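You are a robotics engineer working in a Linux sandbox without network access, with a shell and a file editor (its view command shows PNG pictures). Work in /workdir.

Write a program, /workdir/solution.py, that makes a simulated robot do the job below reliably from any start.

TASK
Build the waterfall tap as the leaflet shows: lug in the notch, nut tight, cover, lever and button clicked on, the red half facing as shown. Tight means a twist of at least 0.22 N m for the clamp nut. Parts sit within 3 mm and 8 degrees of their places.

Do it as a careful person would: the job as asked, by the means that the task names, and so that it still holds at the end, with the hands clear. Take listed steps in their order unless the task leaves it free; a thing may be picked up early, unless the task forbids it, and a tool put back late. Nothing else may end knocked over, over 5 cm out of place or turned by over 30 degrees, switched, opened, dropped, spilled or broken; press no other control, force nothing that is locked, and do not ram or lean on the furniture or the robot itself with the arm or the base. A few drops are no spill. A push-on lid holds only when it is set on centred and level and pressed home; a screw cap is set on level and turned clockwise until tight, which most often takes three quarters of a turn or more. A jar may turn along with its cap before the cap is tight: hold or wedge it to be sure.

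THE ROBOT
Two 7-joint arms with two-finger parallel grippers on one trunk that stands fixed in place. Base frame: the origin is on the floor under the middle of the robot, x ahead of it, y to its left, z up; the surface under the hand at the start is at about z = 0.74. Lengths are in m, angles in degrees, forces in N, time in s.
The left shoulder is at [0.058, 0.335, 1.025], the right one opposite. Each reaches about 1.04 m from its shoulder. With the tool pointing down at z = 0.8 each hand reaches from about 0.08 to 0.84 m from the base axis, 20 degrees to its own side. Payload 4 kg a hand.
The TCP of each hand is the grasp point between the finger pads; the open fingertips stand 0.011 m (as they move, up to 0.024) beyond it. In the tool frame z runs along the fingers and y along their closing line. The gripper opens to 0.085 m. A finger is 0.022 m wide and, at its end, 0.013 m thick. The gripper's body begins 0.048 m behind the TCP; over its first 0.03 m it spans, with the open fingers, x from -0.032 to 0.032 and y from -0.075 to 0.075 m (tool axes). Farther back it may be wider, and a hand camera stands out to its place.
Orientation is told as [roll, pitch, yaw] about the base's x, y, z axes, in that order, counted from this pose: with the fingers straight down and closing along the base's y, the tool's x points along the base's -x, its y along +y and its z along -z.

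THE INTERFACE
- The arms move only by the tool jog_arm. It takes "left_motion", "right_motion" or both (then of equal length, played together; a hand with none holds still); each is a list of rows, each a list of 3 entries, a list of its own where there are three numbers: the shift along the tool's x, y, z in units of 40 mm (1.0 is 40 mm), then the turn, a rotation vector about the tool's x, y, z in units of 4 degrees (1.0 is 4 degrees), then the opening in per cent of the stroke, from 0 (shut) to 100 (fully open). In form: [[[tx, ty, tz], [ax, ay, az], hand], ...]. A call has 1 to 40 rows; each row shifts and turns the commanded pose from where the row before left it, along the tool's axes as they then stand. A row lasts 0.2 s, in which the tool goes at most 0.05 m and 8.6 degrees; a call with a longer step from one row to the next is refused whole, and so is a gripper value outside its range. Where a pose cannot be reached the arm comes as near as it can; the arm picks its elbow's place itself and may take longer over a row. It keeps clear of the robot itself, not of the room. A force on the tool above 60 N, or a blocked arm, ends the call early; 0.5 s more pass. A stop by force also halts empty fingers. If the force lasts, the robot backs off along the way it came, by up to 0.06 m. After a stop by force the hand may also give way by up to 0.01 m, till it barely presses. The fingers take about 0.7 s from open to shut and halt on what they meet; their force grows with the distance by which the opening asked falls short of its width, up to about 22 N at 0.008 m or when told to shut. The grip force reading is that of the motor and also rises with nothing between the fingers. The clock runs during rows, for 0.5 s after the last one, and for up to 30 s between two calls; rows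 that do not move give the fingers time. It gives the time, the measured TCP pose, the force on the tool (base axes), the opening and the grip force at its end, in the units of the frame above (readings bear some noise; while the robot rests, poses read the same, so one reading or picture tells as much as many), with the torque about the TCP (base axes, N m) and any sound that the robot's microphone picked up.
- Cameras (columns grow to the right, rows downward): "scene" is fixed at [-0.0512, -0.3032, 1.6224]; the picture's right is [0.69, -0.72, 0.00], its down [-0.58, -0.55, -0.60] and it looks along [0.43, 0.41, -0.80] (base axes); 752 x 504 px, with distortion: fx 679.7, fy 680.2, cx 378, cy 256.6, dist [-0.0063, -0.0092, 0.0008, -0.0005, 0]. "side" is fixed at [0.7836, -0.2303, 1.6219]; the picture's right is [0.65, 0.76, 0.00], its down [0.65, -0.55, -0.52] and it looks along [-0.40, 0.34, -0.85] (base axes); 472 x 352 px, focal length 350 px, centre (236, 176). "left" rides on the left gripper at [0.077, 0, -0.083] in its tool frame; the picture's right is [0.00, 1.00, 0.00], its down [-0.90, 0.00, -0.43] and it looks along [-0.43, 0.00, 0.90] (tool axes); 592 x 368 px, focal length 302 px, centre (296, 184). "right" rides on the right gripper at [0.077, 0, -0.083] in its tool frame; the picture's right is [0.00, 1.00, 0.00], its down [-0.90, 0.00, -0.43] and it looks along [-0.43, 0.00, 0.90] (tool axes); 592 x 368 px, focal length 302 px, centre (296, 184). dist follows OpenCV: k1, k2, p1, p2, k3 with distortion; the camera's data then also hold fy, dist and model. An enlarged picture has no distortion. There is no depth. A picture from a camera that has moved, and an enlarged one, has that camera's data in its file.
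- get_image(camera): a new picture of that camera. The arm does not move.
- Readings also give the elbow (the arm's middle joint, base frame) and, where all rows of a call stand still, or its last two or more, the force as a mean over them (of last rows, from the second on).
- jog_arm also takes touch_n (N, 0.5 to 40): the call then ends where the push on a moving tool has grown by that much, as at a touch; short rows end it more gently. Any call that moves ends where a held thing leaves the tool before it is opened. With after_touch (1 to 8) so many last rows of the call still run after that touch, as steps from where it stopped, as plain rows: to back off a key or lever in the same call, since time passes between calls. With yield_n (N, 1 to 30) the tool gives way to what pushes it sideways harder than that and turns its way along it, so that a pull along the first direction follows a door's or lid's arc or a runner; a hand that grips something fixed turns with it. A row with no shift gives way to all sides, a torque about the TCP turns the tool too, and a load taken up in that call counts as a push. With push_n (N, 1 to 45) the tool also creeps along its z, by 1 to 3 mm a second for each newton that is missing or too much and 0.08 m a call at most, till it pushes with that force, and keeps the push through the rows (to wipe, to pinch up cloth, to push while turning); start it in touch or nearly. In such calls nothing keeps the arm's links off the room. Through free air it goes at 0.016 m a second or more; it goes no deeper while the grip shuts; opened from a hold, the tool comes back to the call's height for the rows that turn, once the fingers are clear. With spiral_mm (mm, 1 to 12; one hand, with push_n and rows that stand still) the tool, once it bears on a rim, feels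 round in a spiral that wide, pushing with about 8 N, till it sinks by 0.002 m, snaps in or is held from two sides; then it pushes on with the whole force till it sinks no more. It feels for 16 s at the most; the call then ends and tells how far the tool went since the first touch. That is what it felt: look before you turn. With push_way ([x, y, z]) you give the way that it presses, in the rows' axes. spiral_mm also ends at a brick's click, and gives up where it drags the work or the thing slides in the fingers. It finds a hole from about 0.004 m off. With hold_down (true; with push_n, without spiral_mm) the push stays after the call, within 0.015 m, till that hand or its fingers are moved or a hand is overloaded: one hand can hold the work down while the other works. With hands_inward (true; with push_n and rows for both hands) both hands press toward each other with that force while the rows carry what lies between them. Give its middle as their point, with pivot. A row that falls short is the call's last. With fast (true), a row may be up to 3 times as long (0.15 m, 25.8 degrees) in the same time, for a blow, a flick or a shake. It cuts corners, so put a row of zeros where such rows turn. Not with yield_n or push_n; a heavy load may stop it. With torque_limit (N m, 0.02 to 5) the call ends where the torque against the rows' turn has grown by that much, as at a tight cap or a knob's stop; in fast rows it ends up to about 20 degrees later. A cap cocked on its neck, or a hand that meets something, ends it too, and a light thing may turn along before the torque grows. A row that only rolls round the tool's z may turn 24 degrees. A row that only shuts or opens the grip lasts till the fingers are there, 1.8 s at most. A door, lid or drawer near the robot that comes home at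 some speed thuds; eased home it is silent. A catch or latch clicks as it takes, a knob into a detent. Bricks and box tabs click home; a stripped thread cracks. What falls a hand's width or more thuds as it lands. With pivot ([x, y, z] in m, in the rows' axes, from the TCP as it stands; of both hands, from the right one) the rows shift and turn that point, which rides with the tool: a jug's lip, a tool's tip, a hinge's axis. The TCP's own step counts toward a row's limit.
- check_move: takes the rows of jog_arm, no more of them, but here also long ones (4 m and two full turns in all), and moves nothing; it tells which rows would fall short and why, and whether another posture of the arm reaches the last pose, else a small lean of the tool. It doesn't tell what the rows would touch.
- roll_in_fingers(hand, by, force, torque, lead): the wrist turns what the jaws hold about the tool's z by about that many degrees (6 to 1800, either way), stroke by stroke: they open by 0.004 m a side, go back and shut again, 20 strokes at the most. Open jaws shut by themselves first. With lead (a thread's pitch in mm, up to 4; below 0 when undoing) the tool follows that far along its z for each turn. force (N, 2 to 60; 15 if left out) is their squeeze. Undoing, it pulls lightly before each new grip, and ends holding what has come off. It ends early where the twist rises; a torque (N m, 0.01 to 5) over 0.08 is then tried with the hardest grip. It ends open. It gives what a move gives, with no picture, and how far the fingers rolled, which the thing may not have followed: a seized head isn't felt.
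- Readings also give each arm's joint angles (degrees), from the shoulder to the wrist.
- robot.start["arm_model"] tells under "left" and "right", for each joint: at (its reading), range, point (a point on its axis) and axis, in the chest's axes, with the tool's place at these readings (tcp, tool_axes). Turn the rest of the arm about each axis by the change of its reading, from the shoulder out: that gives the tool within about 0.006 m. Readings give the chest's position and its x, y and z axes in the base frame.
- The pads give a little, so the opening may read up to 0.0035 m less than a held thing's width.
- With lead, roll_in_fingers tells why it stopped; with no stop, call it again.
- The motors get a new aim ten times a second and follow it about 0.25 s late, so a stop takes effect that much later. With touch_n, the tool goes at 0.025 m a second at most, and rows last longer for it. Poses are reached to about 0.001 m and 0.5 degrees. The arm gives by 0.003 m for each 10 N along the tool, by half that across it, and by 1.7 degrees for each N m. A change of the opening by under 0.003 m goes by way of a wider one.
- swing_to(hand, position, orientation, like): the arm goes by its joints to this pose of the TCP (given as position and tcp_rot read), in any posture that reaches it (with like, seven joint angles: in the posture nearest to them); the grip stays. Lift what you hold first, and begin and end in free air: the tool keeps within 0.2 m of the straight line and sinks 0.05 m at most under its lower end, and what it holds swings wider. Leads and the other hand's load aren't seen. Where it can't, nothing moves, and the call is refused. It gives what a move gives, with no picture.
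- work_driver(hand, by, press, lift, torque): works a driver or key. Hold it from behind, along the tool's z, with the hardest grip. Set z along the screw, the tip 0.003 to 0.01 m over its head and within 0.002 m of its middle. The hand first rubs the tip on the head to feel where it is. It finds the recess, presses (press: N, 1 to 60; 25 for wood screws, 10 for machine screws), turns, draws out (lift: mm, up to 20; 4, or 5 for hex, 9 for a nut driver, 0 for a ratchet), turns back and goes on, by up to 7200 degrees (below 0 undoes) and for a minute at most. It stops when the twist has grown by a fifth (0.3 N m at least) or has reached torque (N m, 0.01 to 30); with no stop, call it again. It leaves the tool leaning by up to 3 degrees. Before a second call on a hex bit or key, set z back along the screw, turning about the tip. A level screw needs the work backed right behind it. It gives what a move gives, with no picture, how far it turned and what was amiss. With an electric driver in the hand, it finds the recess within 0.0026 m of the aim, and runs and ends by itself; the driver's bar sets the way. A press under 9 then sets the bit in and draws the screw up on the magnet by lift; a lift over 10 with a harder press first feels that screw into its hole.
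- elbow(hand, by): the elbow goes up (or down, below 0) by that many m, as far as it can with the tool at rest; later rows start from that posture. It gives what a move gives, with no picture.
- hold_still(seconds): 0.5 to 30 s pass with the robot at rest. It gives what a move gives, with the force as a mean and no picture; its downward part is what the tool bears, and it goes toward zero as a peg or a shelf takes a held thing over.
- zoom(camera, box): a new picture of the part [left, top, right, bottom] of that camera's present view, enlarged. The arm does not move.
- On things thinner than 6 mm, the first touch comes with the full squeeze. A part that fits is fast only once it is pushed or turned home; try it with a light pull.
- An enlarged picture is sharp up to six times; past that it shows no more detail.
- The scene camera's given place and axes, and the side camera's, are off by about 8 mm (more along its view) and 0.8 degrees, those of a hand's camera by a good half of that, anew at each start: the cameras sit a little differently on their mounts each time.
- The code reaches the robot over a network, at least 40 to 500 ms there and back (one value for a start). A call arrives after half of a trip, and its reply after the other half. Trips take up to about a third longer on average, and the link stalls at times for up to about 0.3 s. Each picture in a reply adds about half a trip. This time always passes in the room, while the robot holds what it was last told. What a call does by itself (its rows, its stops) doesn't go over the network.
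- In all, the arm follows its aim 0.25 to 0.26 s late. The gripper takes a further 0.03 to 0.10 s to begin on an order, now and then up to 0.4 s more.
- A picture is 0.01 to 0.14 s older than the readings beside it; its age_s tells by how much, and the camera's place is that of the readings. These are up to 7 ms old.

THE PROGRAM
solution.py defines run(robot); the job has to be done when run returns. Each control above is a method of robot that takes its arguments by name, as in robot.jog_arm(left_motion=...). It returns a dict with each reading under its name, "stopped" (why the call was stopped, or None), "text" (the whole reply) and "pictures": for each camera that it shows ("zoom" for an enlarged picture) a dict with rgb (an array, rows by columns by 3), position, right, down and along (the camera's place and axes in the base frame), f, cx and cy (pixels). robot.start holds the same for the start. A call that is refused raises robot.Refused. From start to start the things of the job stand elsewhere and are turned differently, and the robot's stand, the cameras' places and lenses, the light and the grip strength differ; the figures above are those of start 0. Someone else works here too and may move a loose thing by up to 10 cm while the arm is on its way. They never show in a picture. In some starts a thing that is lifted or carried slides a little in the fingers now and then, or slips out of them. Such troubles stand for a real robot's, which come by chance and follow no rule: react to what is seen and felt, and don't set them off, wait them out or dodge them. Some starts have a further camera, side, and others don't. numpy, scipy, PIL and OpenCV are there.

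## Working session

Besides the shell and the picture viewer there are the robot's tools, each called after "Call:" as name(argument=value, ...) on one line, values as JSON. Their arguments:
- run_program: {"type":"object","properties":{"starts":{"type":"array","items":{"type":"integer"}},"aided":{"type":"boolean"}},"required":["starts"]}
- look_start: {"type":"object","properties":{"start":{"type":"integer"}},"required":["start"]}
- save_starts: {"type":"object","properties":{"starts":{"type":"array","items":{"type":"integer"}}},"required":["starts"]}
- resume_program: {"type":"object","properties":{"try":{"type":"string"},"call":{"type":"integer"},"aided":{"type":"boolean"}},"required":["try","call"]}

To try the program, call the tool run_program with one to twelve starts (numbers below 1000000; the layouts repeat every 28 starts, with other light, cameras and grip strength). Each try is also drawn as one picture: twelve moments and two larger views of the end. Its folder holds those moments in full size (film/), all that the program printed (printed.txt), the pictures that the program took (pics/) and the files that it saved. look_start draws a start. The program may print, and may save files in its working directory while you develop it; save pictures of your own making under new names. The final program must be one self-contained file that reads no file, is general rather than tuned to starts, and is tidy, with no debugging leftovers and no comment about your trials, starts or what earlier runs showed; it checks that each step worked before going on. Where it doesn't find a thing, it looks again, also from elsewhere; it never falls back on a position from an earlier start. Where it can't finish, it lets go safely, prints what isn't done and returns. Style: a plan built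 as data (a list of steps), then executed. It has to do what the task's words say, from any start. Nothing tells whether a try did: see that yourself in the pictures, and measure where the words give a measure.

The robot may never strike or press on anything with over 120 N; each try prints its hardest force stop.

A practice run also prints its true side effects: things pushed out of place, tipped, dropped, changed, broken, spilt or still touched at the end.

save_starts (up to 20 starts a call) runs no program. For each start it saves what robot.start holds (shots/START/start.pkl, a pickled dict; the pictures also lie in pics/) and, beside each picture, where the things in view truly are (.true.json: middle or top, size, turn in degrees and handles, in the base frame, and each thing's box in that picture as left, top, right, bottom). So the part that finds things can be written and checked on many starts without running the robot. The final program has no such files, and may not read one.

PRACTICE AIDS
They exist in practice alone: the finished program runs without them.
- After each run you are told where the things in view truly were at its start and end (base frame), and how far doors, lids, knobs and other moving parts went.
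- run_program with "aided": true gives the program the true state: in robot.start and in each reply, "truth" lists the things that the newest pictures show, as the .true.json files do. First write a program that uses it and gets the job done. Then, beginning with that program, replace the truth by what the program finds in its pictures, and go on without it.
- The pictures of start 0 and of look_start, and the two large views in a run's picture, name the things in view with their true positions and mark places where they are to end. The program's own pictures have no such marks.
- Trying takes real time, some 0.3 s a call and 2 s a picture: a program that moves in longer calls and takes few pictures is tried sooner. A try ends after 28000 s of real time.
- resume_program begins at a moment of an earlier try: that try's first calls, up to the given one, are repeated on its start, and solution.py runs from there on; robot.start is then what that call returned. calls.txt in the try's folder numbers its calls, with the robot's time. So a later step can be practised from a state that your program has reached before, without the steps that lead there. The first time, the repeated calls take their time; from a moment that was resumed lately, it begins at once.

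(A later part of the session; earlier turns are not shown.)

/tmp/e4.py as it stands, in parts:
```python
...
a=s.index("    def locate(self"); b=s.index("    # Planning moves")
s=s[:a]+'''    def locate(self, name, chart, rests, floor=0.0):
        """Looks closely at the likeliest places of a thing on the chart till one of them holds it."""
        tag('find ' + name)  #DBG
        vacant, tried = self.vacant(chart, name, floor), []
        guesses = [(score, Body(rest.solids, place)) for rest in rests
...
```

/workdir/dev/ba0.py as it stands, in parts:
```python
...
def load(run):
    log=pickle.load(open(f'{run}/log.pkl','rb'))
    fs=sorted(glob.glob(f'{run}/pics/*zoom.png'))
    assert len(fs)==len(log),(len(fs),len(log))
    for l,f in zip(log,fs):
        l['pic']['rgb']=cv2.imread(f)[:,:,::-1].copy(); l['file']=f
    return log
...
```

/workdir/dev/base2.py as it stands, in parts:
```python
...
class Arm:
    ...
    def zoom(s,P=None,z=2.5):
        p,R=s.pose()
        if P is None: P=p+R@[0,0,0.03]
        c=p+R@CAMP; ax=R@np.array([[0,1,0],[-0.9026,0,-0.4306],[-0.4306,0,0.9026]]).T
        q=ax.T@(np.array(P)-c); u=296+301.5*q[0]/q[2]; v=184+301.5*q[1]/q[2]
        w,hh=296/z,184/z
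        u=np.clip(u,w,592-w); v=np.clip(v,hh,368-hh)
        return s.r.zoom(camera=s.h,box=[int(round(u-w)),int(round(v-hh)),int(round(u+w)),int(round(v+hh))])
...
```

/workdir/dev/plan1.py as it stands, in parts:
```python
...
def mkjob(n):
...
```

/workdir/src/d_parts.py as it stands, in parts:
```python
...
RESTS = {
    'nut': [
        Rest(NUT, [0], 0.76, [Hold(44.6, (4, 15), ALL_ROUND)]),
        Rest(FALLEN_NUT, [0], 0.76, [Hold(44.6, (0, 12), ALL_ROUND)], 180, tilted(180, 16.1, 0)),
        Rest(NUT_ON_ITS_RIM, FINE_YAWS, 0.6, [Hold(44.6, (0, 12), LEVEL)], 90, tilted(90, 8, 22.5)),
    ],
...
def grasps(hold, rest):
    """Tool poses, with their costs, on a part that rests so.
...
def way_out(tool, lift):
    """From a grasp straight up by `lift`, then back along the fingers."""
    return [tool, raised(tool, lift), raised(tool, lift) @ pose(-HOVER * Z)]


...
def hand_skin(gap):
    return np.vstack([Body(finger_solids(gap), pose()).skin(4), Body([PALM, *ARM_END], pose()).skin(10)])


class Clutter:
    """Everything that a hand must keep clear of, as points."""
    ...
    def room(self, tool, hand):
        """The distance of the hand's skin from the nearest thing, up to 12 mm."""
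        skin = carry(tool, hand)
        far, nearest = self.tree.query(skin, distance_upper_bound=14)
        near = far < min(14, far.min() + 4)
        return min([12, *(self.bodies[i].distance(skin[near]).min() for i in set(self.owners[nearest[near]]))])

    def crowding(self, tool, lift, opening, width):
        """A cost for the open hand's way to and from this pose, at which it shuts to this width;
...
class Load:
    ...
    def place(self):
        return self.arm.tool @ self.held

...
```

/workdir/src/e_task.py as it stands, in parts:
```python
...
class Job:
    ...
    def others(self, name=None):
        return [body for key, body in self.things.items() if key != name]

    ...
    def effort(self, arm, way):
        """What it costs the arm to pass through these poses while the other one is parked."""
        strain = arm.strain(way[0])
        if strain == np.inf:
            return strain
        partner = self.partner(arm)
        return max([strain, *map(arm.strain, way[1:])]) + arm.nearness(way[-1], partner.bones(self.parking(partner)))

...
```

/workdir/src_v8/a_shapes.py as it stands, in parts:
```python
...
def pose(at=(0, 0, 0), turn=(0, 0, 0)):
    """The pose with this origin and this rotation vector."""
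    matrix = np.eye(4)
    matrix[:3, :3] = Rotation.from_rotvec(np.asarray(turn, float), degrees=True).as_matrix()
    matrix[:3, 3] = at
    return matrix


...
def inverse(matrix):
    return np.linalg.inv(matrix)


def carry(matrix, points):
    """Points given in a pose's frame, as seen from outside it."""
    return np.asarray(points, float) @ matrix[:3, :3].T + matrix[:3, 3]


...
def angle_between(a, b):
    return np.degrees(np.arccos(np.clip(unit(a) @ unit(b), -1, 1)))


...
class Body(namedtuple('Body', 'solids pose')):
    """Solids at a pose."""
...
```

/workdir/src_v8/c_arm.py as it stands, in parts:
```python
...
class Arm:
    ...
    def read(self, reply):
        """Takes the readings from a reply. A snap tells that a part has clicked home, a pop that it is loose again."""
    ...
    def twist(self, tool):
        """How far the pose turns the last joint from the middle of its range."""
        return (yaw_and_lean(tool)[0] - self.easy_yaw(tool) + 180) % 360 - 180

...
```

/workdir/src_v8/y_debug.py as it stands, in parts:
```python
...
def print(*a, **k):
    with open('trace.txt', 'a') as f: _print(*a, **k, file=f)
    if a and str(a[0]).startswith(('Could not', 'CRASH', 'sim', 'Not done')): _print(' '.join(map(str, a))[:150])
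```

Call:
run_program(starts=[4,5,9,11,12,16], aided=true)

```text
start 4: the program ran to its end; ended at 1047 s after 494 calls; force stops 0; side effects: none; picture: runs/041_start4/film.png
truly, at the start (base frame, m): flow comb middle [0.504, 0.114, 0.753], turned 106.0 degrees; tap cartridge middle [0.337, -0.251, 0.775], turned -144.0 degrees; pop-up rod middle [0.453, 0.193, 0.79], turned -120.0 degrees; clamp nut middle [0.329, 0.072, 0.748], turned -159.0 degrees; dome cover middle [0.36, -0.167, 0.753], turned -118.0 degrees; mixer lever middle [0.53, -0.252, 0.752], turned -145.0 degrees; red and blue index button middle [0.336, 0.169, 0.747], turned 45.0 degrees; rod stand middle [0.453, 0.195, 0.756], turned -120.0 degrees; leaflet middle [0.712, 0.072, 0.873], turned -84.0 degrees
truly, at the end (base frame, m): flow comb middle [0.504, 0.114, 0.753], turned 106.0 degrees; tap cartridge middle [0.404, -0.031, 0.851], turned -90.0 degrees; pop-up rod middle [0.447, -0.03, 0.8], turned 104.0 degrees; clamp nut middle [0.329, 0.072, 0.748], turned -159.0 degrees; dome cover middle [0.36, -0.167, 0.753], turned -118.0 degrees; mixer lever middle [0.53, -0.252, 0.752], turned -145.0 degrees; red and blue index button middle [0.336, 0.169, 0.747], turned 45.0 degrees; rod stand middle [0.447, 0.198, 0.756], turned -119.0 degrees
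Could not set the cartridge in, lug in the notch: the cartridge has slipped
Could not shift rod 2: stopped in row 3 (left hand): the held thing left the tool; the commanded pose is now the measured one
Could not shift rod 2: stopped in row 4 (left hand): the held thing left the tool; the commanded pose is now the measured one
Could not shift rod 2: stopped in row 4 (left hand): the held thing left the tool; the commanded pose is now the measured one
sim 1046.7 real 1307 pictures 99 calls 397 max left elbow y 0.4123 swings 15 turn 0.5

start 5: the program ran to its end; ended at 533 s after 232 calls; force stops 0; side effects: none; picture: runs/041_start5/film.png
truly, at the start (base frame, m): flow comb middle [0.442, 0.205, 0.753], turned -121.0 degrees; tap cartridge middle [0.409, 0.133, 0.775], turned 15.0 degrees; pop-up rod middle [0.335, 0.117, 0.79], turned -114.0 degrees; clamp nut middle [0.339, 0.274, 0.748], turned 59.0 degrees; dome cover middle [0.367, -0.185, 0.753], turned 10.0 degrees; mixer lever middle [0.448, -0.287, 0.752], turned -51.0 degrees; red and blue index button middle [0.394, -0.095, 0.747], turned -58.0 degrees; leaflet middle [0.734, 0.147, 0.873], turned -99.0 degrees; rod stand middle [0.335, 0.119, 0.756], turned -114.0 degrees
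truly, at the end (base frame, m): flow comb middle [0.442, 0.205, 0.753], turned -121.0 degrees; tap cartridge middle [0.404, 0.021, 0.851], turned -90.0 degrees; pop-up rod middle [0.282, 0.131, 0.745], turned 14.0 degrees; clamp nut middle [0.339, 0.274, 0.748], turned 59.0 degrees; dome cover middle [0.367, -0.185, 0.753], turned 10.0 degrees; mixer lever middle [0.448, -0.287, 0.752], turned -51.0 degrees; red and blue index button middle [0.394, -0.095, 0.747], turned -58.0 degrees; rod stand middle [0.335, 0.118, 0.756], turned -114.0 degrees
Could not set the cartridge in, lug in the notch: the cartridge has slipped
Could not set the rod into its guide: no grasp reaches the rod
sim 532.9 real 716 pictures 55 calls 179 max left elbow y 0.4223 swings 9 turn 0.2

start 9: the program ran to its end; ended at 816 s after 383 calls; force stops 0; side effects: none; picture: runs/041_start9/film.png
truly, at the start (base frame, m): flow comb middle [0.501, 0.126, 0.753], turned 78.0 degrees; tap cartridge middle [0.403, -0.014, 0.775], turned -180.0 degrees; pop-up rod middle [0.589, 0.133, 0.79], turned -64.0 degrees; clamp nut middle [0.363, 0.058, 0.748], turned -143.0 degrees; dome cover middle [0.428, -0.202, 0.753], turned 146.0 degrees; mixer lever middle [0.603, 0.022, 0.752], turned -147.0 degrees; red and blue index button middle [0.514, 0.036, 0.747], turned -40.0 degrees; rod stand middle [0.588, 0.134, 0.756], turned -64.0 degrees; leaflet middle [0.828, -0.2, 0.873], turned -72.0 degrees
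truly, at the end (base frame, m): flow comb middle [0.501, 0.126, 0.753], turned 78.0 degrees; tap cartridge middle [0.504, -0.08, 0.851], turned -93.0 degrees; pop-up rod middle [0.547, -0.08, 0.8], turned -139.0 degrees; clamp nut middle [0.363, 0.058, 0.748], turned -143.0 degrees; dome cover middle [0.428, -0.202, 0.753], turned 146.0 degrees; mixer lever middle [0.603, 0.022, 0.752], turned -147.0 degrees; red and blue index button middle [0.514, 0.036, 0.747], turned -40.0 degrees; rod stand middle [0.588, 0.133, 0.756], turned -64.0 degrees
Could not set the cartridge in, lug in the notch: the cartridge has slipped
sim 816.3 real 1102 pictures 75 calls 310 max left elbow y 0.4183 swings 10 turn 0.4

start 11: the program ran to its end; ended at 1348 s after 565 calls; force stops 0; side effects: wt rod on the floor; picture: runs/041_start11/film.png
truly, at the start (base frame, m): flow comb middle [0.517, 0.233, 0.753], turned 43.0 degrees; tap cartridge middle [0.421, 0.394, 0.775], turned -23.0 degrees; pop-up rod middle [0.361, 0.319, 0.79], turned -115.0 degrees; clamp nut middle [0.337, 0.181, 0.748], turned -23.0 degrees; dome cover middle [0.404, -0.163, 0.753], turned 136.0 degrees; mixer lever middle [0.51, -0.186, 0.752], turned -128.0 degrees; red and blue index button middle [0.482, -0.023, 0.747], turned 124.0 degrees; rod stand middle [0.361, 0.321, 0.756], turned -115.0 degrees; leaflet middle [0.713, -0.012, 0.873], turned -94.0 degrees
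truly, at the end (base frame, m): flow comb middle [0.517, 0.233, 0.753], turned 43.0 degrees; tap cartridge middle [0.454, 0.07, 0.851], turned -90.0 degrees; pop-up rod middle [0.171, 0.29, 0.005], turned -25.0 degrees; clamp nut middle [0.496, 0.34, 0.748], turned 37.0 degrees; dome cover middle [0.404, -0.163, 0.753], turned 136.0 degrees; mixer lever middle [0.51, -0.186, 0.752], turned -128.0 degrees; red and blue index button middle [0.482, -0.023, 0.747], turned 124.0 degrees; rod stand middle [0.361, 0.32, 0.756], turned -115.0 degrees
Could not set the cartridge in, lug in the notch: the cartridge has slipped
Could not shift rod 2: the rod is not in sight
Could not set the rod into its guide: no grasp reaches the rod
sim 1347.8 real 1775 pictures 142 calls 425 max left elbow y 0.5409 swings 24 turn 0.3

start 12: the program ran to its end; ended at 818 s after 389 calls; force stops 0; side effects: none; picture: runs/041_start12/film.png
truly, at the start (base frame, m): flow comb middle [0.379, -0.209, 0.753], turned -171.0 degrees; tap cartridge middle [0.363, 0.07, 0.775], turned 174.0 degrees; pop-up rod middle [0.432, 0.116, 0.79], turned -79.0 degrees; clamp nut middle [0.274, 0.03, 0.748], turned 39.0 degrees; dome cover middle [0.466, -0.286, 0.753], turned -94.0 degrees; mixer lever middle [0.293, -0.235, 0.752], turned 102.0 degrees; red and blue index button middle [0.551, -0.058, 0.747], turned 47.0 degrees; rod stand middle [0.431, 0.118, 0.756], turned -79.0 degrees; leaflet middle [0.734, -0.176, 0.873], turned -78.0 degrees
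truly, at the end (base frame, m): flow comb middle [0.379, -0.209, 0.753], turned -171.0 degrees; tap cartridge middle [0.403, -0.081, 0.851], turned -89.0 degrees; pop-up rod middle [0.447, -0.08, 0.8], turned 126.0 degrees; clamp nut middle [0.274, 0.03, 0.748], turned 39.0 degrees; dome cover middle [0.466, -0.286, 0.753], turned -94.0 degrees; mixer lever middle [0.293, -0.235, 0.752], turned 102.0 degrees; red and blue index button middle [0.551, -0.058, 0.747], turned 47.0 degrees; rod stand middle [0.432, 0.117, 0.756], turned -79.0 degrees
Could not set the cartridge in, lug in the notch: the cartridge has slipped
sim 818.1 real 1096 pictures 75 calls 316 max left elbow y 0.3818 swings 11 turn 0.4

start 16: the program ran to its end; ended at 769 s after 310 calls; force stops 0; side effects: none; picture: runs/041_start16/film.png
truly, at the start (base frame, m): flow comb middle [0.516, -0.014, 0.753], turned -1.0 degrees; tap cartridge middle [0.629, 0.231, 0.775], turned -170.0 degrees; pop-up rod middle [0.745, 0.153, 0.79], turned -75.0 degrees; clamp nut middle [0.616, 0.066, 0.748], turned 149.0 degrees; dome cover middle [0.562, -0.22, 0.753], turned -86.0 degrees; mixer lever middle [0.664, -0.238, 0.752], turned -77.0 degrees; red and blue index button middle [0.568, -0.109, 0.747], turned -14.0 degrees; rod stand middle [0.744, 0.154, 0.756], turned -75.0 degrees
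truly, at the end (base frame, m): flow comb middle [0.516, -0.014, 0.753], turned -1.0 degrees; tap cartridge middle [0.654, -0.08, 0.851], turned -90.0 degrees; pop-up rod middle [0.698, -0.08, 0.8], turned 27.0 degrees; clamp nut middle [0.616, 0.066, 0.748], turned 149.0 degrees; dome cover middle [0.562, -0.22, 0.753], turned -86.0 degrees; mixer lever middle [0.664, -0.238, 0.752], turned -77.0 degrees; red and blue index button middle [0.568, -0.109, 0.747], turned -14.0 degrees
Could not set the cartridge in, lug in the notch: the cartridge has slipped
Could not shift rod 2: the arm fell short
Could not shift rod 2: the arm fell short
Could not shift rod 2: the arm fell short
Could not shift rod 2: the arm fell short
Could not shift rod 2: the arm fell short
Could not shift rod 2: the arm fell short
sim 768.8 real 1029 pictures 66 calls 246 max left elbow y 0.3981 swings 9 turn 0.6
```

```bash
cd /workdir && for s in 4 5; do echo == $s; awk '/STEM/{f=1} f' runs/041_start$s/trace.txt | grep -v "^  *elbow\|  elbow\|find .* like" | cut -c1-230 | awk '/pick rod/{g=1} g' | head -70; done
```

```text
== 4
[423] pick rod rod like 0.75 [453.4  194.33   4.01] err [0.4 1.3 0. ] yaw -150 tilt 2
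[439] GRIP rod 14.30 14 (77, 90) lowest 80.87 [-0.3 -0.2  0.3]
[520] plan rod left cost 12.70 open 14.00 leans 15 15 tcp [-23.6   0.   24.2] twists 124 25 len 405 428
[541] pick rod rod like 0.57 [478.12 262.52   2.98] err [-13.9  43.5   9. ] yaw 0 tilt 87
[553] GRIP rod 5.60 6 (18, 40) lowest 1.29 [ 0.6 -0.2  0.2]
[558] LIFTED 2 5.60 err [-14.9  43.4   9.1] yaw 1 tilt 87 (stale)
    [577] set down rod l [393.  239.   27.8] F[-0.3  0.1  1. ] gap 5.6 | row 13 (left hand): touch | 
[598] set down rod rod like 0.41 [325.35 241.43   2.98] err [-44.7   1.4  10. ] yaw 179 tilt 87
[598] set down rod rod like 0.48 [415.08 239.41   2.98] err [45.1 -0.6 10. ] yaw -2 tilt 87
[598] set down rod rod like 0.51 [414.87 240.09   2.98] err [44.9  0.1 10. ] yaw -1 tilt 87
[598] set down rod rod like 0.38 [325.37 241.64   2.98] err [-44.6   1.6  10. ] yaw 177 tilt 87
[598] plan rod left cost 5.43 open 30.00 leans 3 3 tcp [-20.5   0.   77. ] twists 28 58 len 316 357
[614] pick rod rod like 0.52 [415.91 240.17   2.98] err [45.9  0.2 10. ] yaw -1 tilt 87
[629] GRIP rod 13.80 14 (77, 88) lowest 3.16 [-0.2  0.4 -1. ]
[633] LIFTED 1 13.80 err [45.4 -1.3  9.8] yaw -1 tilt 87 (stale)
    [649] set down rod l [383.5 228.6  28.1] F[0.  0.7 0.4] gap 13.8 | row 14 (left hand): touch | 
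[664] set down rod rod like 0.39 [370.49 221.39   2.98] err [-38.5 -22.6  10. ] yaw 177 tilt 87
[664] set down rod rod like 0.10 [459.63 221.55   2.98] err [ 50.6 -22.5  10. ] yaw -35 tilt 87
[664] set down rod rod like 0.50 [448.97 267.07   2.98] err [40.  23.1 10. ] yaw -1 tilt 87
[664] set down rod rod like 0.11 [373.35 246.08   2.98] err [-35.6   2.1  10. ] yaw 147 tilt 87
[664] plan rod left cost 6.48 open 22.00 leans 3 3 tcp [-21.5   0.   29. ] twists 53 1 len 391 363
[678] pick rod rod like 0.53 [449.04 267.64   2.98] err [40.  23.6 10. ] yaw -0 tilt 87
[693] GRIP rod 3.70 6 (18, 40) lowest 3.28 [ 1.2 -0.5  4.7]
    [694] pick rod l [423.4 254.4  31.5] F[-0.4  0.3 -0.8] gap 0.0 | row 3 (left hand): the held thing left the tool | 
Could not shift rod 2: stopped in row 3 (left hand): the held thing left the tool; the commanded pose is now the measured one
[751] plan rod left cost 7.66 open 14.00 leans 3 3 tcp [-21.5   0.   29. ] twists 52 14 len 392 499
[761] pick rod rod like 0.49 [448.38 268.28   2.98] err [39.4 24.3 10. ] yaw -3 tilt 87
[775] GRIP rod 4.50 6 (18, 40) lowest 3.08 [0.7 0.4 9.7]
    [776] pick rod l [421.8 255.1  31.9] F[ 0.1 -0.7  1.2] gap 0.0 | row 4 (left hand): the held thing left the tool | 
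Could not shift rod 2: stopped in row 4 (left hand): the held thing left the tool; the commanded pose is now the measured one
[834] plan rod left cost 7.46 open 14.00 leans 3 3 tcp [-21.5   0.   29. ] twists 53 14 len 388 499
[844] pick rod rod like 0.51 [446.39 268.69   2.98] err [39.4 23.7 10. ] yaw -3 tilt 87
[859] GRIP rod 4.00 6 (18, 40) lowest 3.30 [ 0.6 -0.3 11.4]
    [861] pick rod l [422.1 254.9  32.6] F[-0.2 -0.4  0.6] gap 0.0 | row 4 (left hand): the held thing left the tool | 
Could not shift rod 2: stopped in row 4 (left hand): the held thing left the tool; the commanded pose is now the measured one
[925] plan rod left cost 9.48 open 14.00 leans 3 3 tcp [-20.5   0.   55. ] twists 56 56 len 370 370
[925] plan rod right cost 2.40 open 30.00 leans 0 0 tcp [ -0.    0.  101.5] twists -50 -50 len 511 511
[925] plan rod None
[925] handover rod 279 cost 14.32 giver left room 9.46 postures [ 29.  19.   0. 106. -58.  47. -91.] [ -1.  12.   0. 113. -50.  67. -31.] leans [45, 45]
[944] pick rod rod like 0.52 [446.41 268.84   2.98] err [39.4 22.8 10. ] yaw -6 tilt 87
[959] GRIP rod 5.50 6 (44, 66) lowest 1.04 [ 0.3 -0.1 -0.6]
[974]   meeting taker [  4.1   8.6  16.  106.4 -46.6  81.1 -18.7] [ 0.4 -0.2  0.2] 30.00 [ 0.26 -1.54 -0.64] giver [ 27.   18.8  -0.6 106.9 -58.7  47.2 -77.9] 5.50 err [-0.6 32.4  6.8] yaw -51 tilt 45 (stale)
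[982] GRIP rod 14.20 14 (77, 90) lowest 270.94 [0.5 0.  0.3]
[982]   meeting taker [  8.7  11.9  12.2 112.8 -51.8  69.7 -16.5] [0.5 0.  0.3] 14.20 [ 0.84  0.11 -0.18] giver [ 27.   18.8  -0.6 106.9 -58.7  47.2 -77.9] 5.50 err [-0.6 32.4  6.8] yaw -51 tilt 45 (stale)
[997]   witness 3.79 45 [568.63 142.22 382.13]
[1002]   load rod like [0.73 0.79] gap 14.20 scan [ 0.  -0.6  1.5] shift [ 2.2 -0.1  0.5] turn [0.3 1.5 0. ] true [  0.4  -0.1 101.3] err [ 1.9 -0.4 -0. ] yaw -60 tilt 0
[1014]   load rod like [0.71 0.71] gap 14.20 scan [ 0.  -0.6  2. ] shift [0.8 0.  0.2] turn [-0.   0.5  0. ] true [  0.9  -0.4 100.8] err [ 2.2 -0.8 -0.8] yaw -60 tilt 1
    [1031] insert rod r [449.3 -30.6 115.2] F[-0.1  0.2  1.3] gap 14.2 | row 24 (right hand): touch | 
[1031]   load rod like [0.69 0.54] gap 14.20 scan [ 0.  -0.  -2.5] shift [-6.8 -0.2 -0.9] turn [-0.1 -4.7 -0. ] true [  1.4   0.1 101.2] err [-5.1 -0.2  0.8] yaw -59 tilt 1
[1031]   insert rod off [-2.26 -0.39  0.77] click False
[1038]   seated rod like [0.61 0.66] fit [-0.25 -0.01  1.77] [-0.02 -0.84  0.  ] goal vs truth err [ 0.2 -0.8 -0.1] yaw 166 tilt 0
sim 1046.7 real 1307 pictures 99 calls 397 max left elbow y 0.4123 swings 15 turn 0.5
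== 5
[433] pick rod rod like 0.73 [335.99 119.63   4.01] err [1.  2.6 0. ] yaw -156 tilt 2
[442] GRIP rod 13.90 14 (77, 90) lowest 80.65 [0.4 0.3 0.3]
[511] plan rod None
[511] NO PLAN 2
[511] plan rod None
[511] NO PLAN 1
[511] plan rod None
[511] NO PLAN 2
[511] plan rod None
[511] plan rod None
[511] handover rod None
[511] plan rod None
Could not set the rod into its guide: no grasp reaches the rod
sim 532.9 real 716 pictures 55 calls 179 max left elbow y 0.4223 swings 9 turn 0.2
```

```bash
cd /workdir && for s in 11 16; do echo == $s; awk '/STEM/{f=1} f' runs/041_start$s/trace.txt | grep -v "^  *elbow\|  elbow\|find .* like" | cut -c1-230 | awk '/pick rod/{g=1} g' | head -45; done; for s in 9 12; do grep "GRIP rod\|LIFTED\|NO PLAN\|STILL" runs/041_start$s/trace.txt | cut -c1-200; done
```

```text
== 11
[413] pick rod rod like 0.72 [361.44 321.34   4.01] err [0.4 2.3 0. ] yaw -155 tilt 2
[429] GRIP rod 13.80 14 (77, 90) lowest 80.73 [ 0.1 -1.1  0.8]
    [443] recover l [352.7 335.3 225.2] F[-0.6 -0.3 -0.4] gap 69.6 |  | heard: thud, thud, thud
[613]   seated rod like [0.34 0.12] fit [ 0.22  0.   -2.57] [ 0.96 -0.1   0.  ] goal vs truth err [ 326.5 -220.   760.1] yaw -65 tilt 87
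[775]   seated rod like [0.26 0.34] fit [ 0.02  0.09 -1.25] [ 0.77 -0.83 -0.  ] goal vs truth err [ 326.5 -220.   760.1] yaw -65 tilt 87
[911]   seated rod like [0.25 0.39] fit [0.43 0.11 0.17] [ 0.71 -0.32 -0.  ] goal vs truth err [ 326.5 -220.   760.1] yaw -65 tilt 87
Could not shift rod 2: the rod is not in sight
[1094]   seated rod like [0.25 0.37] fit [ 0.39 -0.02 -1.92] [ 1.2  -0.97 -0.  ] goal vs truth err [ 326.5 -220.   760.1] yaw -65 tilt 87
[1232] plan rod None
[1232] NO PLAN 1
[1232] plan rod None
[1232] NO PLAN 2
[1232] plan rod None
[1232] plan rod None
[1232] handover rod None
[1232] plan rod None
[1232] plan nut left cost 3.44 open 60.60 leans 0 0 tcp [ 0.  -0.  25.8] twists 10 41 len 324 443
[1267] pick nut nut like 0.90 [337.61 181.24   0.  ] err [0.6 0.2 0. ] yaw 113 tilt 0
[1281] GRIP nut 44.90 44.60 (4, 15) lowest 4.56 [ 0.7  0.2 -0.4]
    [1302] set down nut l [496.6 340.1  26.6] F[-0.8  0.7  0.7] gap 44.9 | row 15 (left hand): touch | 
[1316] set down nut nut like 0.95 [496.81 340.12   0.  ] err [0.8 0.1 0. ] yaw 53 tilt 0
[1316] set down nut nut like 0.40 [498.44 342.8   16.1 ] err [ 2.4  2.8 16.1] yaw -127 tilt 0
[1316] set down nut nut like 0.17 [508.11 349.48  22.5 ] err [12.1  9.5 22.5] yaw 94 tilt 0
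[1316] set down nut nut like 0.21 [500.16 350.41  22.5 ] err [ 4.2 10.4 22.5] yaw 142 tilt 0
[1316] set down nut nut like 0.17 [508.55 366.52  22.5 ] err [12.6 26.5 22.5] yaw -39 tilt 0
[1316] set down nut nut like 0.17 [505.25 366.62  22.5 ] err [ 9.2 26.6 22.5] yaw -38 tilt 0
[1316] plan rod None
[1316] plan rod None
[1316] handover rod None
[1316] plan rod None
Could not set the rod into its guide: no grasp reaches the rod
sim 1347.8 real 1775 pictures 142 calls 425 max left elbow y 0.5409 swings 24 turn 0.3
== 16
[489] pick rod rod like 0.89 [745.1  153.32   4.  ] err [0.1 0.3 0. ] yaw 165 tilt 2
[505] GRIP rod 14.00 14 (77, 90) lowest 80.30 [ 0.1 -0.4 -0.5]
[574] plan rod left cost 7.22 open 22.00 leans 3 3 tcp [-21.5   0.   29. ] twists 136 -60 len 716 587
Could not shift rod 2: the arm fell short
[596] plan rod left cost 7.22 open 22.00 leans 3 3 tcp [-21.5   0.   29. ] twists 136 -60 len 716 587
Could not shift rod 2: the arm fell short
[602] plan rod left cost 7.22 open 22.00 leans 3 3 tcp [-21.5   0.   29. ] twists 136 -60 len 716 587
Could not shift rod 2: the arm fell short
[608] plan rod None
[608] NO PLAN 1
[608] plan rod left cost 7.22 open 22.00 leans 3 3 tcp [-21.5   0.   29. ] twists 136 -60 len 716 587
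Could not shift rod 2: the arm fell short
[615] plan rod left cost 7.22 open 22.00 leans 3 3 tcp [-21.5   0.   29. ] twists 136 -60 len 716 587
Could not shift rod 2: the arm fell short
[621] plan rod left cost 7.22 open 22.00 leans 3 3 tcp [-21.5   0.   29. ] twists 136 -60 len 716 587
Could not shift rod 2: the arm fell short
[626] plan rod left cost 10.04 open 22.00 leans 15 15 tcp [-23.6   0.   50.2] twists -47 -47 len 693 693
[626] plan rod right cost 4.15 open 30.00 leans 12 12 tcp [  2.3   0.  103.2] twists -36 -36 len 641 641
[626] plan rod None
[626] handover rod 222 cost 16.83 giver left room 12.46 postures [ 21.  46.   0.  60. -52.  60.  71.] [ -7.  42.   0.  66. -51.  80.  -6.] leans [50, 50]
[645] pick rod rod like 0.55 [763.32 250.18   2.98] err [-19.7  42.2   8. ] yaw -0 tilt 87
[660] GRIP rod 5.60 6 (44, 66) lowest 3.02 [ 0.6  0.  -0.8]
[675]   meeting taker [-12.2  41.6   1.8  58.4 -49.9  90.6   4.3] [-0.4  0.4  0.3] 30.30 [-1.29 -0.71  0.65] giver [ 26.3  46.2  12.7  61.1 -62.   63.8  85.7] 5.60 err [-5.1 36.   5.9] yaw -10 tilt 53 (stale)
[688] GRIP rod 13.80 14 (77, 90) lowest 257.17 [0.8 0.2 0.4]
[688]   meeting taker [ -7.4  42.8   0.7  64.9 -50.7  81.4   6.5] [0.8 0.2 0.4] 13.80 [-1.04  0.59 -0.48] giver [ 26.3  46.2  12.7  61.1 -62.   63.8  85.7] 5.60 err [-5.1 36.   5.9] yaw -10 tilt 52 (stale)
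[704]   witness 5.09 57 [712.83 120.15 398.83]
[716]   load rod like [0.69 0.65] gap 13.80 scan [ 0.5  1.2 -0.5] shift [-0.6  1.  -1.4] turn [ 0.2 -0.6 -0. ] true [-18.9   0.  100.8] err [-0.2 -0.3  1.2] yaw -12 tilt 0
[728]   load rod like [0.69 0.69] gap 13.80 scan [ 1.   1.2 -0.5] shift [-0.2  0.2 -0.1] turn [-0.  -0.2 -0. ] true [-20.2  -0.3 101. ] err [ 0.8 -0.9  1.7] yaw -12 tilt 0
    [746] insert rod r [695.4 -79.6 116.5] F[0.  0.1 0.2] gap 13.8 | row 24 (right hand): touch | 
[746]   load rod like [0.73 0.  ] gap 13.80 scan [1.  1.2 0. ] shift [ 0.8 -0.2  0.2] turn [-0.1  0.5  0. ] true [-20.4  -0.1 100.5] err [ 1.8 -0.5  1.2] yaw -12 tilt 0
[746]   insert rod off [0.64 0.16 1.89] click False
[753]   seated rod like [0.96 0.68] fit [-0.18  0.07 -0.32] [ 0.13 -1.37  0.  ] goal vs truth err [-0.8 -0.6 -0.7] yaw -117 tilt 2
sim 768.8 real 1029 pictures 66 calls 246 max left elbow y 0.3981 swings 9 turn 0.6
[429] GRIP rod 14.00 14 (77, 90) lowest 80.94 [ 0.2 -0.6 -0.4]
[525] GRIP rod 5.70 6 (18, 40) lowest 0.86 [0.4 0.9 0.2]
[529] LIFTED 2 5.70 err [-21.  -40.6   7.8] yaw 180 tilt 87 (stale)
[589] GRIP rod 13.70 14 (77, 88) lowest 2.50 [ 0.3 -0.1  0.7]
[593] LIFTED 1 13.70 err [46.1 -0.2  9.3] yaw -179 tilt 87 (stale)
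[648] GRIP rod 5.50 6 (18, 40) lowest -0.34 [0.1 0.1 0.4]
[652] LIFTED 2 5.50 err [ 39.1 -24.9   8. ] yaw -180 tilt 87 (stale)
[724] GRIP rod 5.50 6 (44, 66) lowest 0.94 [ 0.5  0.7 -0.6]
[752] GRIP rod 13.80 14 (77, 90) lowest 270.05 [-1.4 -1.2  0.6]
[434] GRIP rod 14.00 14 (77, 90) lowest 80.60 [ 0.7 -1.   0.5]
[528] GRIP rod 5.50 6 (18, 40) lowest 0.76 [0.5 0.2 0.2]
[532] LIFTED 2 5.50 err [ 0.4 45.8  8.8] yaw -10 tilt 87 (stale)
[590] GRIP rod 14.00 14 (77, 88) lowest 2.50 [0.1 0.7 0. ]
[594] LIFTED 1 14.00 err [44.4 -0.7  9.3] yaw -6 tilt 87 (stale)
[651] GRIP rod 5.60 6 (18, 40) lowest 0.96 [-0.4  0.6  0.6]
[655] LIFTED 2 5.60 err [ 37.8 -23.7   7.6] yaw -17 tilt 87 (stale)
[724] GRIP rod 5.60 6 (44, 66) lowest 0.77 [-0.4 -0.3  0.4]
[752] GRIP rod 13.90 14 (77, 90) lowest 272.17 [ 0.7 -0.8  0.9]
```

```bash
cd /workdir && python3 - <<'EOF'
import pickle,numpy as np,cv2
np.set_printoptions(precision=1,suppress=True,linewidth=200)
L=pickle.load(open('runs/041_start4/log.pkl','rb'))
for e in L['elbow']:
    if 676<e[0]<697 or 760<e[0]<778 or 943<e[0]<962: print(e)
ims=[]
for l in L['log']:
    if l['tag']=='pick rod': 
        ims.append(cv2.imdecode(l['png'],1)[...,::-1]); print(l['time'],[ (t['name'],t['centre'],t['yaw']) for t in l['truth'] if 'rod' in t['name']])
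ims+= [ims[0]*0]*(9-len(ims))
cv2.imwrite('v/m1.png',cv2.resize(np.vstack([np.hstack(ims[i:i+3]) for i in (0,3,6)]),None,fx=.7,fy=.7))
EOF
```

```text
(676.4, 'left', [0.1868, 0.3104, 1.4252], [11.3, 17.9, 1.7, 107.3, -2.7, 57.0, -38.3], array([427., 254., 195.]), 53)
(678.2, 'left', [0.2395, 0.2994, 1.4027], [11.2, 26.0, 1.5, 113.8, -3.5, 42.7, -37.4], array([427., 254., 114.]), 53)
(683.0, 'left', [0.2987, 0.2906, 1.3684], [11.1, 34.7, 1.1, 117.6, -4.8, 30.2, -37.1], array([424., 253.,  43.]), 54)
(685.0, 'left', [0.3095, 0.2897, 1.3633], [10.9, 36.9, 0.9, 118.1, -5.1, 27.5, -36.8], array([424., 252.,  27.]), 54)
(686.5, 'left', [0.3097, 0.2869, 1.3622], [10.8, 37.1, 0.9, 118.0, -5.0, 27.4, -36.7], array([425., 253.,  26.]), 54)
(687.7, 'left', [0.3145, 0.2879, 1.3588], [10.7, 37.2, 0.9, 117.9, -5.0, 27.5, -36.6], array([426., 254.,  26.]), 54)
(689.1, 'left', [0.3145, 0.2879, 1.3588], [10.7, 37.2, 0.9, 117.9, -5.0, 27.5, -36.6], array([426., 254.,  26.]), 54)
(690.5, 'left', [0.3075, 0.2862, 1.3601], [10.8, 37.1, 0.9, 118.0, -5.1, 27.4, -36.7], array([425., 253.,  26.]), 54)
(691.7, 'left', [0.311, 0.2866, 1.3578], [10.8, 37.1, 0.9, 118.0, -5.1, 27.4, -36.7], array([425., 253.,  26.]), 54)
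(693.0, 'left', [0.3089, 0.2886, 1.3589], [10.7, 36.7, 0.9, 118.0, -5.0, 27.6, -36.6], array([425., 254.,  28.]), 54)
(694.2, 'left', [0.3057, 0.2877, 1.3618], [10.8, 36.3, 1.0, 118.2, -5.0, 28.1, -36.6], array([423., 254.,  32.]), 54)
(695.1, 'left', [0.3027, 0.2914, 1.3614], [10.8, 36.2, 1.0, 118.2, -5.0, 28.1, -36.6], array([423., 254.,  32.]), 54)
(696.1, 'left', [0.3027, 0.2914, 1.3614], [10.8, 36.2, 1.0, 118.2, -5.0, 28.1, -36.6], array([423., 254.,  32.]), 54)
(761.3, 'left', [0.2457, 0.3097, 1.4036], [8.2, 26.5, -2.4, 113.2, -1.0, 42.6, -39.2], array([430., 254., 113.]), 52)
(765.9, 'left', [0.2987, 0.2988, 1.3705], [8.8, 35.1, -1.9, 117.3, -1.5, 30.1, -39.7], array([426., 253.,  42.]), 54)
(768.0, 'left', [0.3146, 0.2998, 1.3593], [8.6, 37.1, -2.0, 117.9, -1.6, 27.4, -39.3], array([426., 253.,  27.]), 53)
(769.4, 'left', [0.3135, 0.2978, 1.3594], [8.5, 37.1, -2.0, 118.1, -1.6, 27.3, -39.3], array([425., 254.,  27.]), 53)
(770.8, 'left', [0.3117, 0.3001, 1.3605], [8.3, 37.1, -2.1, 118.2, -1.7, 27.0, -39.1], array([425., 254.,  26.]), 53)
(772.2, 'left', [0.3105, 0.2975, 1.361], [8.3, 37.0, -2.1, 118.4, -1.7, 26.8, -39.1], array([425., 254.,  26.]), 53)
(773.6, 'left', [0.3105, 0.2975, 1.361], [8.3, 37.0, -2.1, 118.4, -1.7, 26.8, -39.1], array([424., 254.,  26.]), 53)
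(774.7, 'left', [0.3099, 0.3009, 1.3611], [8.2, 36.7, -2.2, 118.5, -1.8, 26.8, -39.0], array([425., 255.,  28.]), 53)
(776.0, 'left', [0.3076, 0.299, 1.3637], [8.6, 36.1, -1.8, 118.6, -1.7, 27.7, -39.3], array([422., 255.,  32.]), 53)
(776.8, 'left', [0.3055, 0.2966, 1.3638], [8.7, 36.2, -1.8, 118.3, -1.7, 28.1, -39.3], array([422., 255.,  32.]), 53)
(777.9, 'left', [0.307, 0.2972, 1.3647], [8.7, 36.2, -1.8, 118.3, -1.7, 28.1, -39.3], array([422., 255.,  32.]), 53)
(943.8, 'left', [0.2251, 0.2829, 1.4091], [18.0, 23.9, 7.7, 117.7, -8.0, 41.3, -34.6], array([403., 242., 114.]), 55)
(948.8, 'left', [0.2808, 0.2724, 1.3767], [16.3, 33.0, 5.3, 122.0, -10.8, 28.0, -31.9], array([399., 242.,  44.]), 55)
(950.8, 'left', [0.2956, 0.2713, 1.3676], [15.6, 35.5, 4.4, 122.5, -11.2, 24.9, -30.9], array([399., 242.,  27.]), 54)
(952.2, 'left', [0.2991, 0.2709, 1.3698], [15.4, 35.5, 4.3, 122.6, -11.3, 24.7, -30.8], array([399., 243.,  26.]), 54)
(953.7, 'left', [0.2963, 0.2692, 1.3679], [15.6, 35.6, 4.3, 122.5, -11.3, 24.8, -30.9], array([399., 242.,  26.]), 54)
(955.1, 'left', [0.298, 0.2696, 1.3686], [15.5, 35.6, 4.4, 122.4, -11.2, 24.9, -30.8], array([400., 243.,  26.]), 54)
(956.5, 'left', [0.298, 0.2696, 1.3686], [15.5, 35.6, 4.4, 122.4, -11.2, 24.9, -30.8], array([400., 242.,  26.]), 54)
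(957.9, 'left', [0.298, 0.2696, 1.3686], [15.5, 35.6, 4.4, 122.4, -11.2, 24.9, -30.8], array([400., 242.,  26.]), 54)
(959.0, 'left', [0.298, 0.2696, 1.3686], [15.5, 35.6, 4.4, 122.4, -11.2, 24.9, -30.8], array([400., 242.,  26.]), 54)
(961.0, 'left', [0.2862, 0.2742, 1.3759], [16.0, 33.3, 5.1, 121.9, -10.7, 27.7, -31.3], array([400., 243.,  42.]), 54)
422.6 [('pop-up rod', [0.453, 0.193, 0.79], -120.0), ('rod stand', [0.453, 0.195, 0.756], -120.0)]
541.2 [('pop-up rod', [0.492, 0.219, 0.745], 20.0), ('rod stand', [0.452, 0.194, 0.756], -119.0)]
613.8 [('pop-up rod', [0.37, 0.24, 0.745], -90.0), ('rod stand', [0.452, 0.194, 0.756], -119.0)]
678.2 [('pop-up rod', [0.409, 0.244, 0.745], -59.0), ('rod stand', [0.452, 0.194, 0.756], -119.0)]
761.3 [('pop-up rod', [0.409, 0.244, 0.745], -57.0), ('rod stand', [0.451, 0.196, 0.756], -119.0)]
844.2 [('pop-up rod', [0.407, 0.245, 0.745], -57.0), ('rod stand', [0.45, 0.199, 0.756], -119.0)]
943.8 [('pop-up rod', [0.407, 0.246, 0.745], -55.0), ('rod stand', [0.447, 0.198, 0.756], -119.0)]
```

View /workdir/v/m1.png

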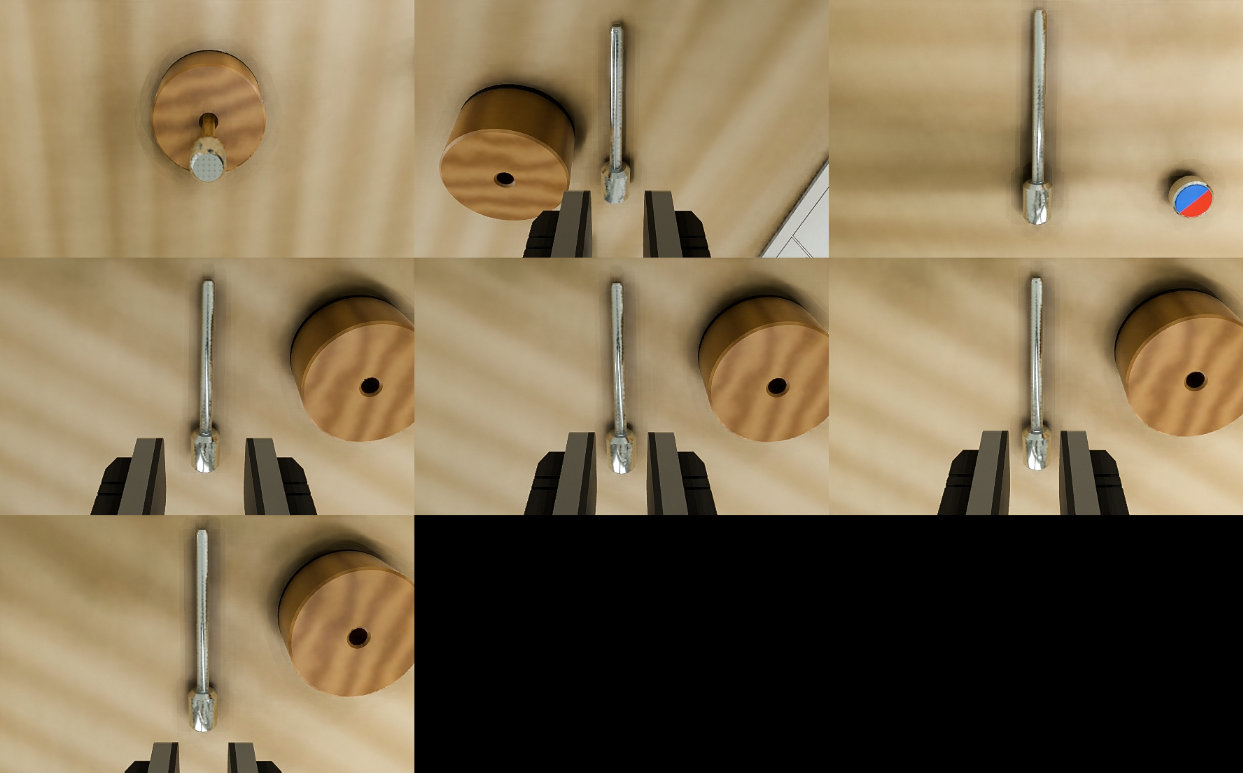

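```bash
cd /workdir && export OMP_NUM_THREADS=1 OPENBLAS_NUM_THREADS=1 && awk '$2>688 && $2<695' runs/041_start4/calls.txt; cat dev/why.py; cat > /tmp/w5.py <<'EOF'
import sys; sys.argv=['x']
exec(open('dev/plan1.py').read().split("if __name__")[0])
L=pickle.load(open('runs/041_start5/log.pkl','rb'))
job=mkjob(5)
for k,p in L['things'].items():
    job.things[k]=Body(job.things[k].solids,p)
rest=RESTS['rod'][1]; job.rests['rod']=rest; place=L['things']['rod']; job.things['rod']=Body(rest.solids,place)
print(place.round(2), job.things['stand'].pose[:3,3], carry(inverse(place),job.things['stand'].pose[:3,3]))
cl=Clutter(job.others('rod'))
for hold in rest.holds:
    for cost,g in sorted(grasps(hold,rest),key=first):
        for spin in hold.spins:
            t=place@hold.axes@pose(turn=spin*Z)@g
            if t[2,2]>-0.5: continue
            low=carry(t,hand_skin(hold.width))[:,2].min()
            if low<0.8: continue
            way=way_out(t,16)
            print(hold.band,round(cost,1),'lean',round(angle_between(t[:3,2],-Z)),'low',low.round(1),'room',round(cl.room(t,hand_skin(hold.width+8)),1),'crowd',round(cl.crowding(t,16,hold.width+8,hold.width),1),[(round(max(map(a.strain,way)),1),round(job.effort(a,way),1),round(a.twist(t))) for a in job.arms])
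EOF
python3 /tmp/w5.py 2>&1 | sed 's/np.float64//g' | head -90
```

```text
316 689.1 s jog_arm
317 690.5 s jog_arm
318 691.7 s jog_arm
319 693.0 s jog_arm
320 694.2 s jog_arm
exec(open('dev/replay.py').read().split("def one(arg)")[0])
from collections import Counter
def setup(arg):
    r,name,t=arg.split(':'); D=pickle.load(open(f'runs/{r}/log.pkl','rb')); n=int(r.split('start')[1])%28
    l=[l for l in D['log'] if l['time']<=float(t)+1 and 'things' in l][-1]
    rb=R(); rb.start=pickle.load(open(f'shots/{n}/start.pkl','rb')); job=Job(rb); DBG['job']=job
    for k,p in l['things'].items():
        if k in RESTS: job.rests[k]=rest_of(k,p)
        job.things[k]=Body({'tap':TAP,'leaflet':LEAFLET}.get(k) or job.rests[k].solids,p)
    job.arms[0].leftmost=job.tap[1,3]+ROOM_TO_THE_LEFT
    c=to_mm([x for x in l['truth'] if SHORT[x['name']]==name][0]['centre'])
    p=min((p for k,p in l['bodies'] if k==name and rest_of(k,p).tilt==90 and p[2,3]<12),key=lambda p:np.linalg.norm(Body(rest_of(name,p).solids,p).ball()[0]-c))
    rest=job.rests[name]=rest_of(name,p); b=job.things[name]=Body(rest.solids,p)
    return job,name,rest,b
def why(arg):
    job,name,rest,b=setup(arg); place=b.pose; keys=[k for k in job.things if k!=name]
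    o=f"{arg} tap {job.tap[:2,3].round()} at {(b.ball()[0][:2]-job.tap[:2,3]).round()} axis {bearing(place[:3,2]):.0f} "+str({k:((job.things[k].ball()[0][:2]-b.ball()[0][:2]).round().tolist()) for k in keys if job.things[k].distance(b.skin(3)).min()<90})+'\n'
    clutter=Clutter(job.others(name)); C=Counter()
    for hold in rest.holds:
        for cost,g in grasps(hold,rest.tilt):
            for spin in hold.spins:
                tool=place@pose(turn=spin*Z)@g; lean=angle_between(tool[:3,2],-Z)
                if lean>MOST_LEAN+3: C['lean']+=1; continue
                if min(job.effort(a,way_out(tool,16)) for a in job.arms)==np.inf: C['arm']+=1; continue
                for play in FINGER_PLAYS:
                    h=hand_skin(hold.width+play)
                    if carry(tool,h)[:,2].min()<1.9: C['table']+=1; continue
                    if clutter.crowding(tool,16,h)==np.inf:
                        _,lifted,hover=way_out(tool,16); w=[tool,raised(tool,6),lifted,lifted@pose(-HOVER/3*Z),lifted@pose(-HOVER/1.5*Z),hover]
                        d={k:min(job.things[k].distance(carry(x,h)).min() for x in w) for k in keys}; k=min(d,key=d.get); C[k]+=1; continue
                    C['ok']+=1
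    return o+'   '+str(dict(C))
if __name__=='__main__':
    from multiprocessing import Pool
    for o in Pool(2).map(why,sys.argv[1:],1): print(o)
[[  0.    1.    0.1 274.6]
 [ -0.1   0.1  -1.  177. ]
 [ -1.    0.    0.1   3. ]
 [  0.    0.    0.    1. ]] [335.  118.9   0. ] [ 6.5 51.  66.2]
(44, 66) 1.5 lean 3 low 1.3 room -5.0 crowd inf [(inf, inf, -28), (inf, inf, -159)]
(44, 66) 1.8 lean 3 low 2.3 room -4.6 crowd inf [(inf, inf, -28), (inf, inf, -159)]
(44, 66) 1.8 lean 3 low 1.3 room -5.0 crowd inf [(inf, inf, 152), ((1.1), (inf), 21)]
(44, 66) 2.0 lean 3 low 2.3 room -4.6 crowd inf [(inf, inf, 152), ((1.1), (inf), 21)]
(44, 66) 2.2 lean 3 low 4.3 room -2.8 crowd inf [(inf, inf, -28), (inf, inf, -159)]
(44, 66) 2.6 lean 3 low 4.3 room -2.8 crowd inf [(inf, inf, 152), ((1.1), (inf), 21)]
(44, 66) 5.2 lean 15 low 2.7 room -1.5 crowd inf [(inf, inf, -39), (inf, inf, -162)]
(44, 66) 5.5 lean 15 low 2.7 room -1.5 crowd inf [(inf, inf, 141), ((1.2), (inf), 18)]
(44, 66) 8.0 lean 27 low 2.4 room 0.0 crowd inf [(inf, inf, -52), (inf, inf, -165)]
(44, 66) 8.3 lean 27 low 2.4 room 0.0 crowd inf [(inf, inf, 128), ((1.4), (inf), 15)]
(44, 66) 10.8 lean 39 low 3.6 room 2.8 crowd 3.1 [(inf, inf, -68), (inf, inf, -167)]
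(44, 66) 11.0 lean 35 low 3.7 room -4.5 crowd inf [((1.0), (1.8), -12), ((2.7), (2.7), -141)]
(44, 66) 11.2 lean 39 low 3.6 room 2.8 crowd 3.1 [(inf, inf, 112), (inf, inf, 13)]
(44, 66) 11.2 lean 35 low 3.7 room -4.5 crowd inf [(inf, inf, 168), ((2.7), (2.7), 39)]
(44, 66) 12.7 lean 45 low 3.3 room -3.5 crowd inf [((1.1), (2.9), -10), ((2.7), (2.7), -135)]
(44, 66) 12.7 lean 51 low 3.3 room 3.8 crowd 2.8 [(inf, inf, -82), (inf, inf, -169)]
(44, 66) 13.0 lean 45 low 3.7 room -3.5 crowd inf [(inf, inf, 170), (inf, inf, 45)]
(77, 88) 1.5 lean 3 low 2.4 room -4.6 crowd inf [(inf, inf, -26), (inf, inf, -157)]
(77, 88) 1.8 lean 3 low 3.4 room -4.1 crowd inf [(inf, inf, -26), (inf, inf, -157)]
(77, 88) 1.8 lean 3 low 2.4 room -4.6 crowd inf [(inf, inf, 154), ((1.1), (2.5), 23)]
(77, 88) 2.0 lean 3 low 3.4 room -4.1 crowd inf [(inf, inf, 154), ((1.1), (2.5), 23)]
(77, 88) 2.2 lean 3 low 5.4 room -2.4 crowd inf [(inf, inf, -26), (inf, inf, -157)]
(77, 88) 2.6 lean 3 low 5.4 room -2.4 crowd inf [(inf, inf, 154), ((1.1), (2.5), 23)]
(77, 88) 3.6 lean 15 low 0.9 room -4.2 crowd inf [(inf, inf, -35), (inf, inf, -161)]
(77, 88) 3.8 lean 15 low 0.9 room -4.2 crowd inf [(inf, inf, 145), ((1.2), (inf), 19)]
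(18, 40) 1.8 lean 3 low 0.9 room 6.5 crowd 0.7 [(inf, inf, -32), (inf, inf, -160)]
(18, 40) 2.0 lean 3 low 0.9 room 6.5 crowd 0.7 [(inf, inf, 148), ((1.1), (inf), 20)]
(18, 40) 2.2 lean 3 low 2.9 room 8.0 crowd 0.6 [(inf, inf, -32), (inf, inf, -160)]
(18, 40) 2.6 lean 3 low 2.9 room 8.0 crowd 0.6 [(inf, inf, 148), ((1.1), (inf), 20)]
(18, 40) 5.2 lean 15 low 1.4 room 12.0 crowd 0.0 [(inf, inf, -44), (inf, inf, -164)]
(18, 40) 5.5 lean 15 low 1.4 room 12.0 crowd 0.0 [(inf, inf, 136), ((1.3), (inf), 16)]
(18, 40) 8.0 lean 27 low 1.1 room 12 crowd 0.0 [(inf, inf, -59), (inf, inf, -166)]
(18, 40) 8.3 lean 27 low 1.1 room 12 crowd 0.0 [(inf, inf, 121), ((1.9), (inf), 14)]
(18, 40) 10.8 lean 39 low 2.2 room 12 crowd 0.0 [(inf, inf, -75), (inf, inf, -168)]
(18, 40) 11.0 lean 35 low 2.3 room -1.9 crowd inf [((1.0), (1.0), -13), ((2.8), (2.8), -144)]
(18, 40) 11.2 lean 39 low 2.2 room 12 crowd 0.0 [(inf, inf, 105), (inf, inf, 12)]
(18, 40) 11.2 lean 35 low 2.3 room -1.9 crowd inf [(inf, inf, 167), ((2.8), (2.8), 36)]
(18, 40) 12.7 lean 45 low 2.0 room -4.2 crowd inf [((1.1), (2.3), -11), ((2.6), (2.6), -139)]
(18, 40) 12.7 lean 51 low 2.0 room 12 crowd 0.0 [(inf, inf, -90), (inf, inf, -170)]
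(18, 40) 13.0 lean 45 low 2.3 room -4.2 crowd inf [(inf, inf, 169), (inf, inf, 41)]
```

```bash
cd /workdir && cat > solution.py <<'EOF'
import numpy as np
def run(robot):
    def show(r): print(r['left_position'], r['left_wrist_force'], r['left_ft_torque'], r['left_grip_width'], r['left_tcp_rot'], [t['centre'] for t in r.get('truth') or [] if 'stand' in t['name']])
    def shot():
        for cam in ('scene', 'side'):
            try: p = robot.get_image(camera=cam)['pictures'][cam]
            except robot.Refused: continue
            d = np.array([0.437, 0.228, 0.775]) - p['position']
            u = p['cx'] + p['f'] * (d @ p['right']) / (d @ p['along']); v = p['cy'] + p['f'] * (d @ p['down']) / (d @ p['along'])
            h, w = p['rgb'].shape[:2]
            show(robot.zoom(camera=cam, box=[int(u - w / 12), int(v - h / 12), int(u + w / 12), int(v + h / 12)]))
        robot.get_image(camera='left')
    show(robot.start); shot()
    for o in (20, 14, 8, 0):
        show(robot.jog_arm(left_motion=[[[0, 0, 0], [0, 0, 0], o]] * 5))
    shot()
EOF
```

```text
(no output)
```

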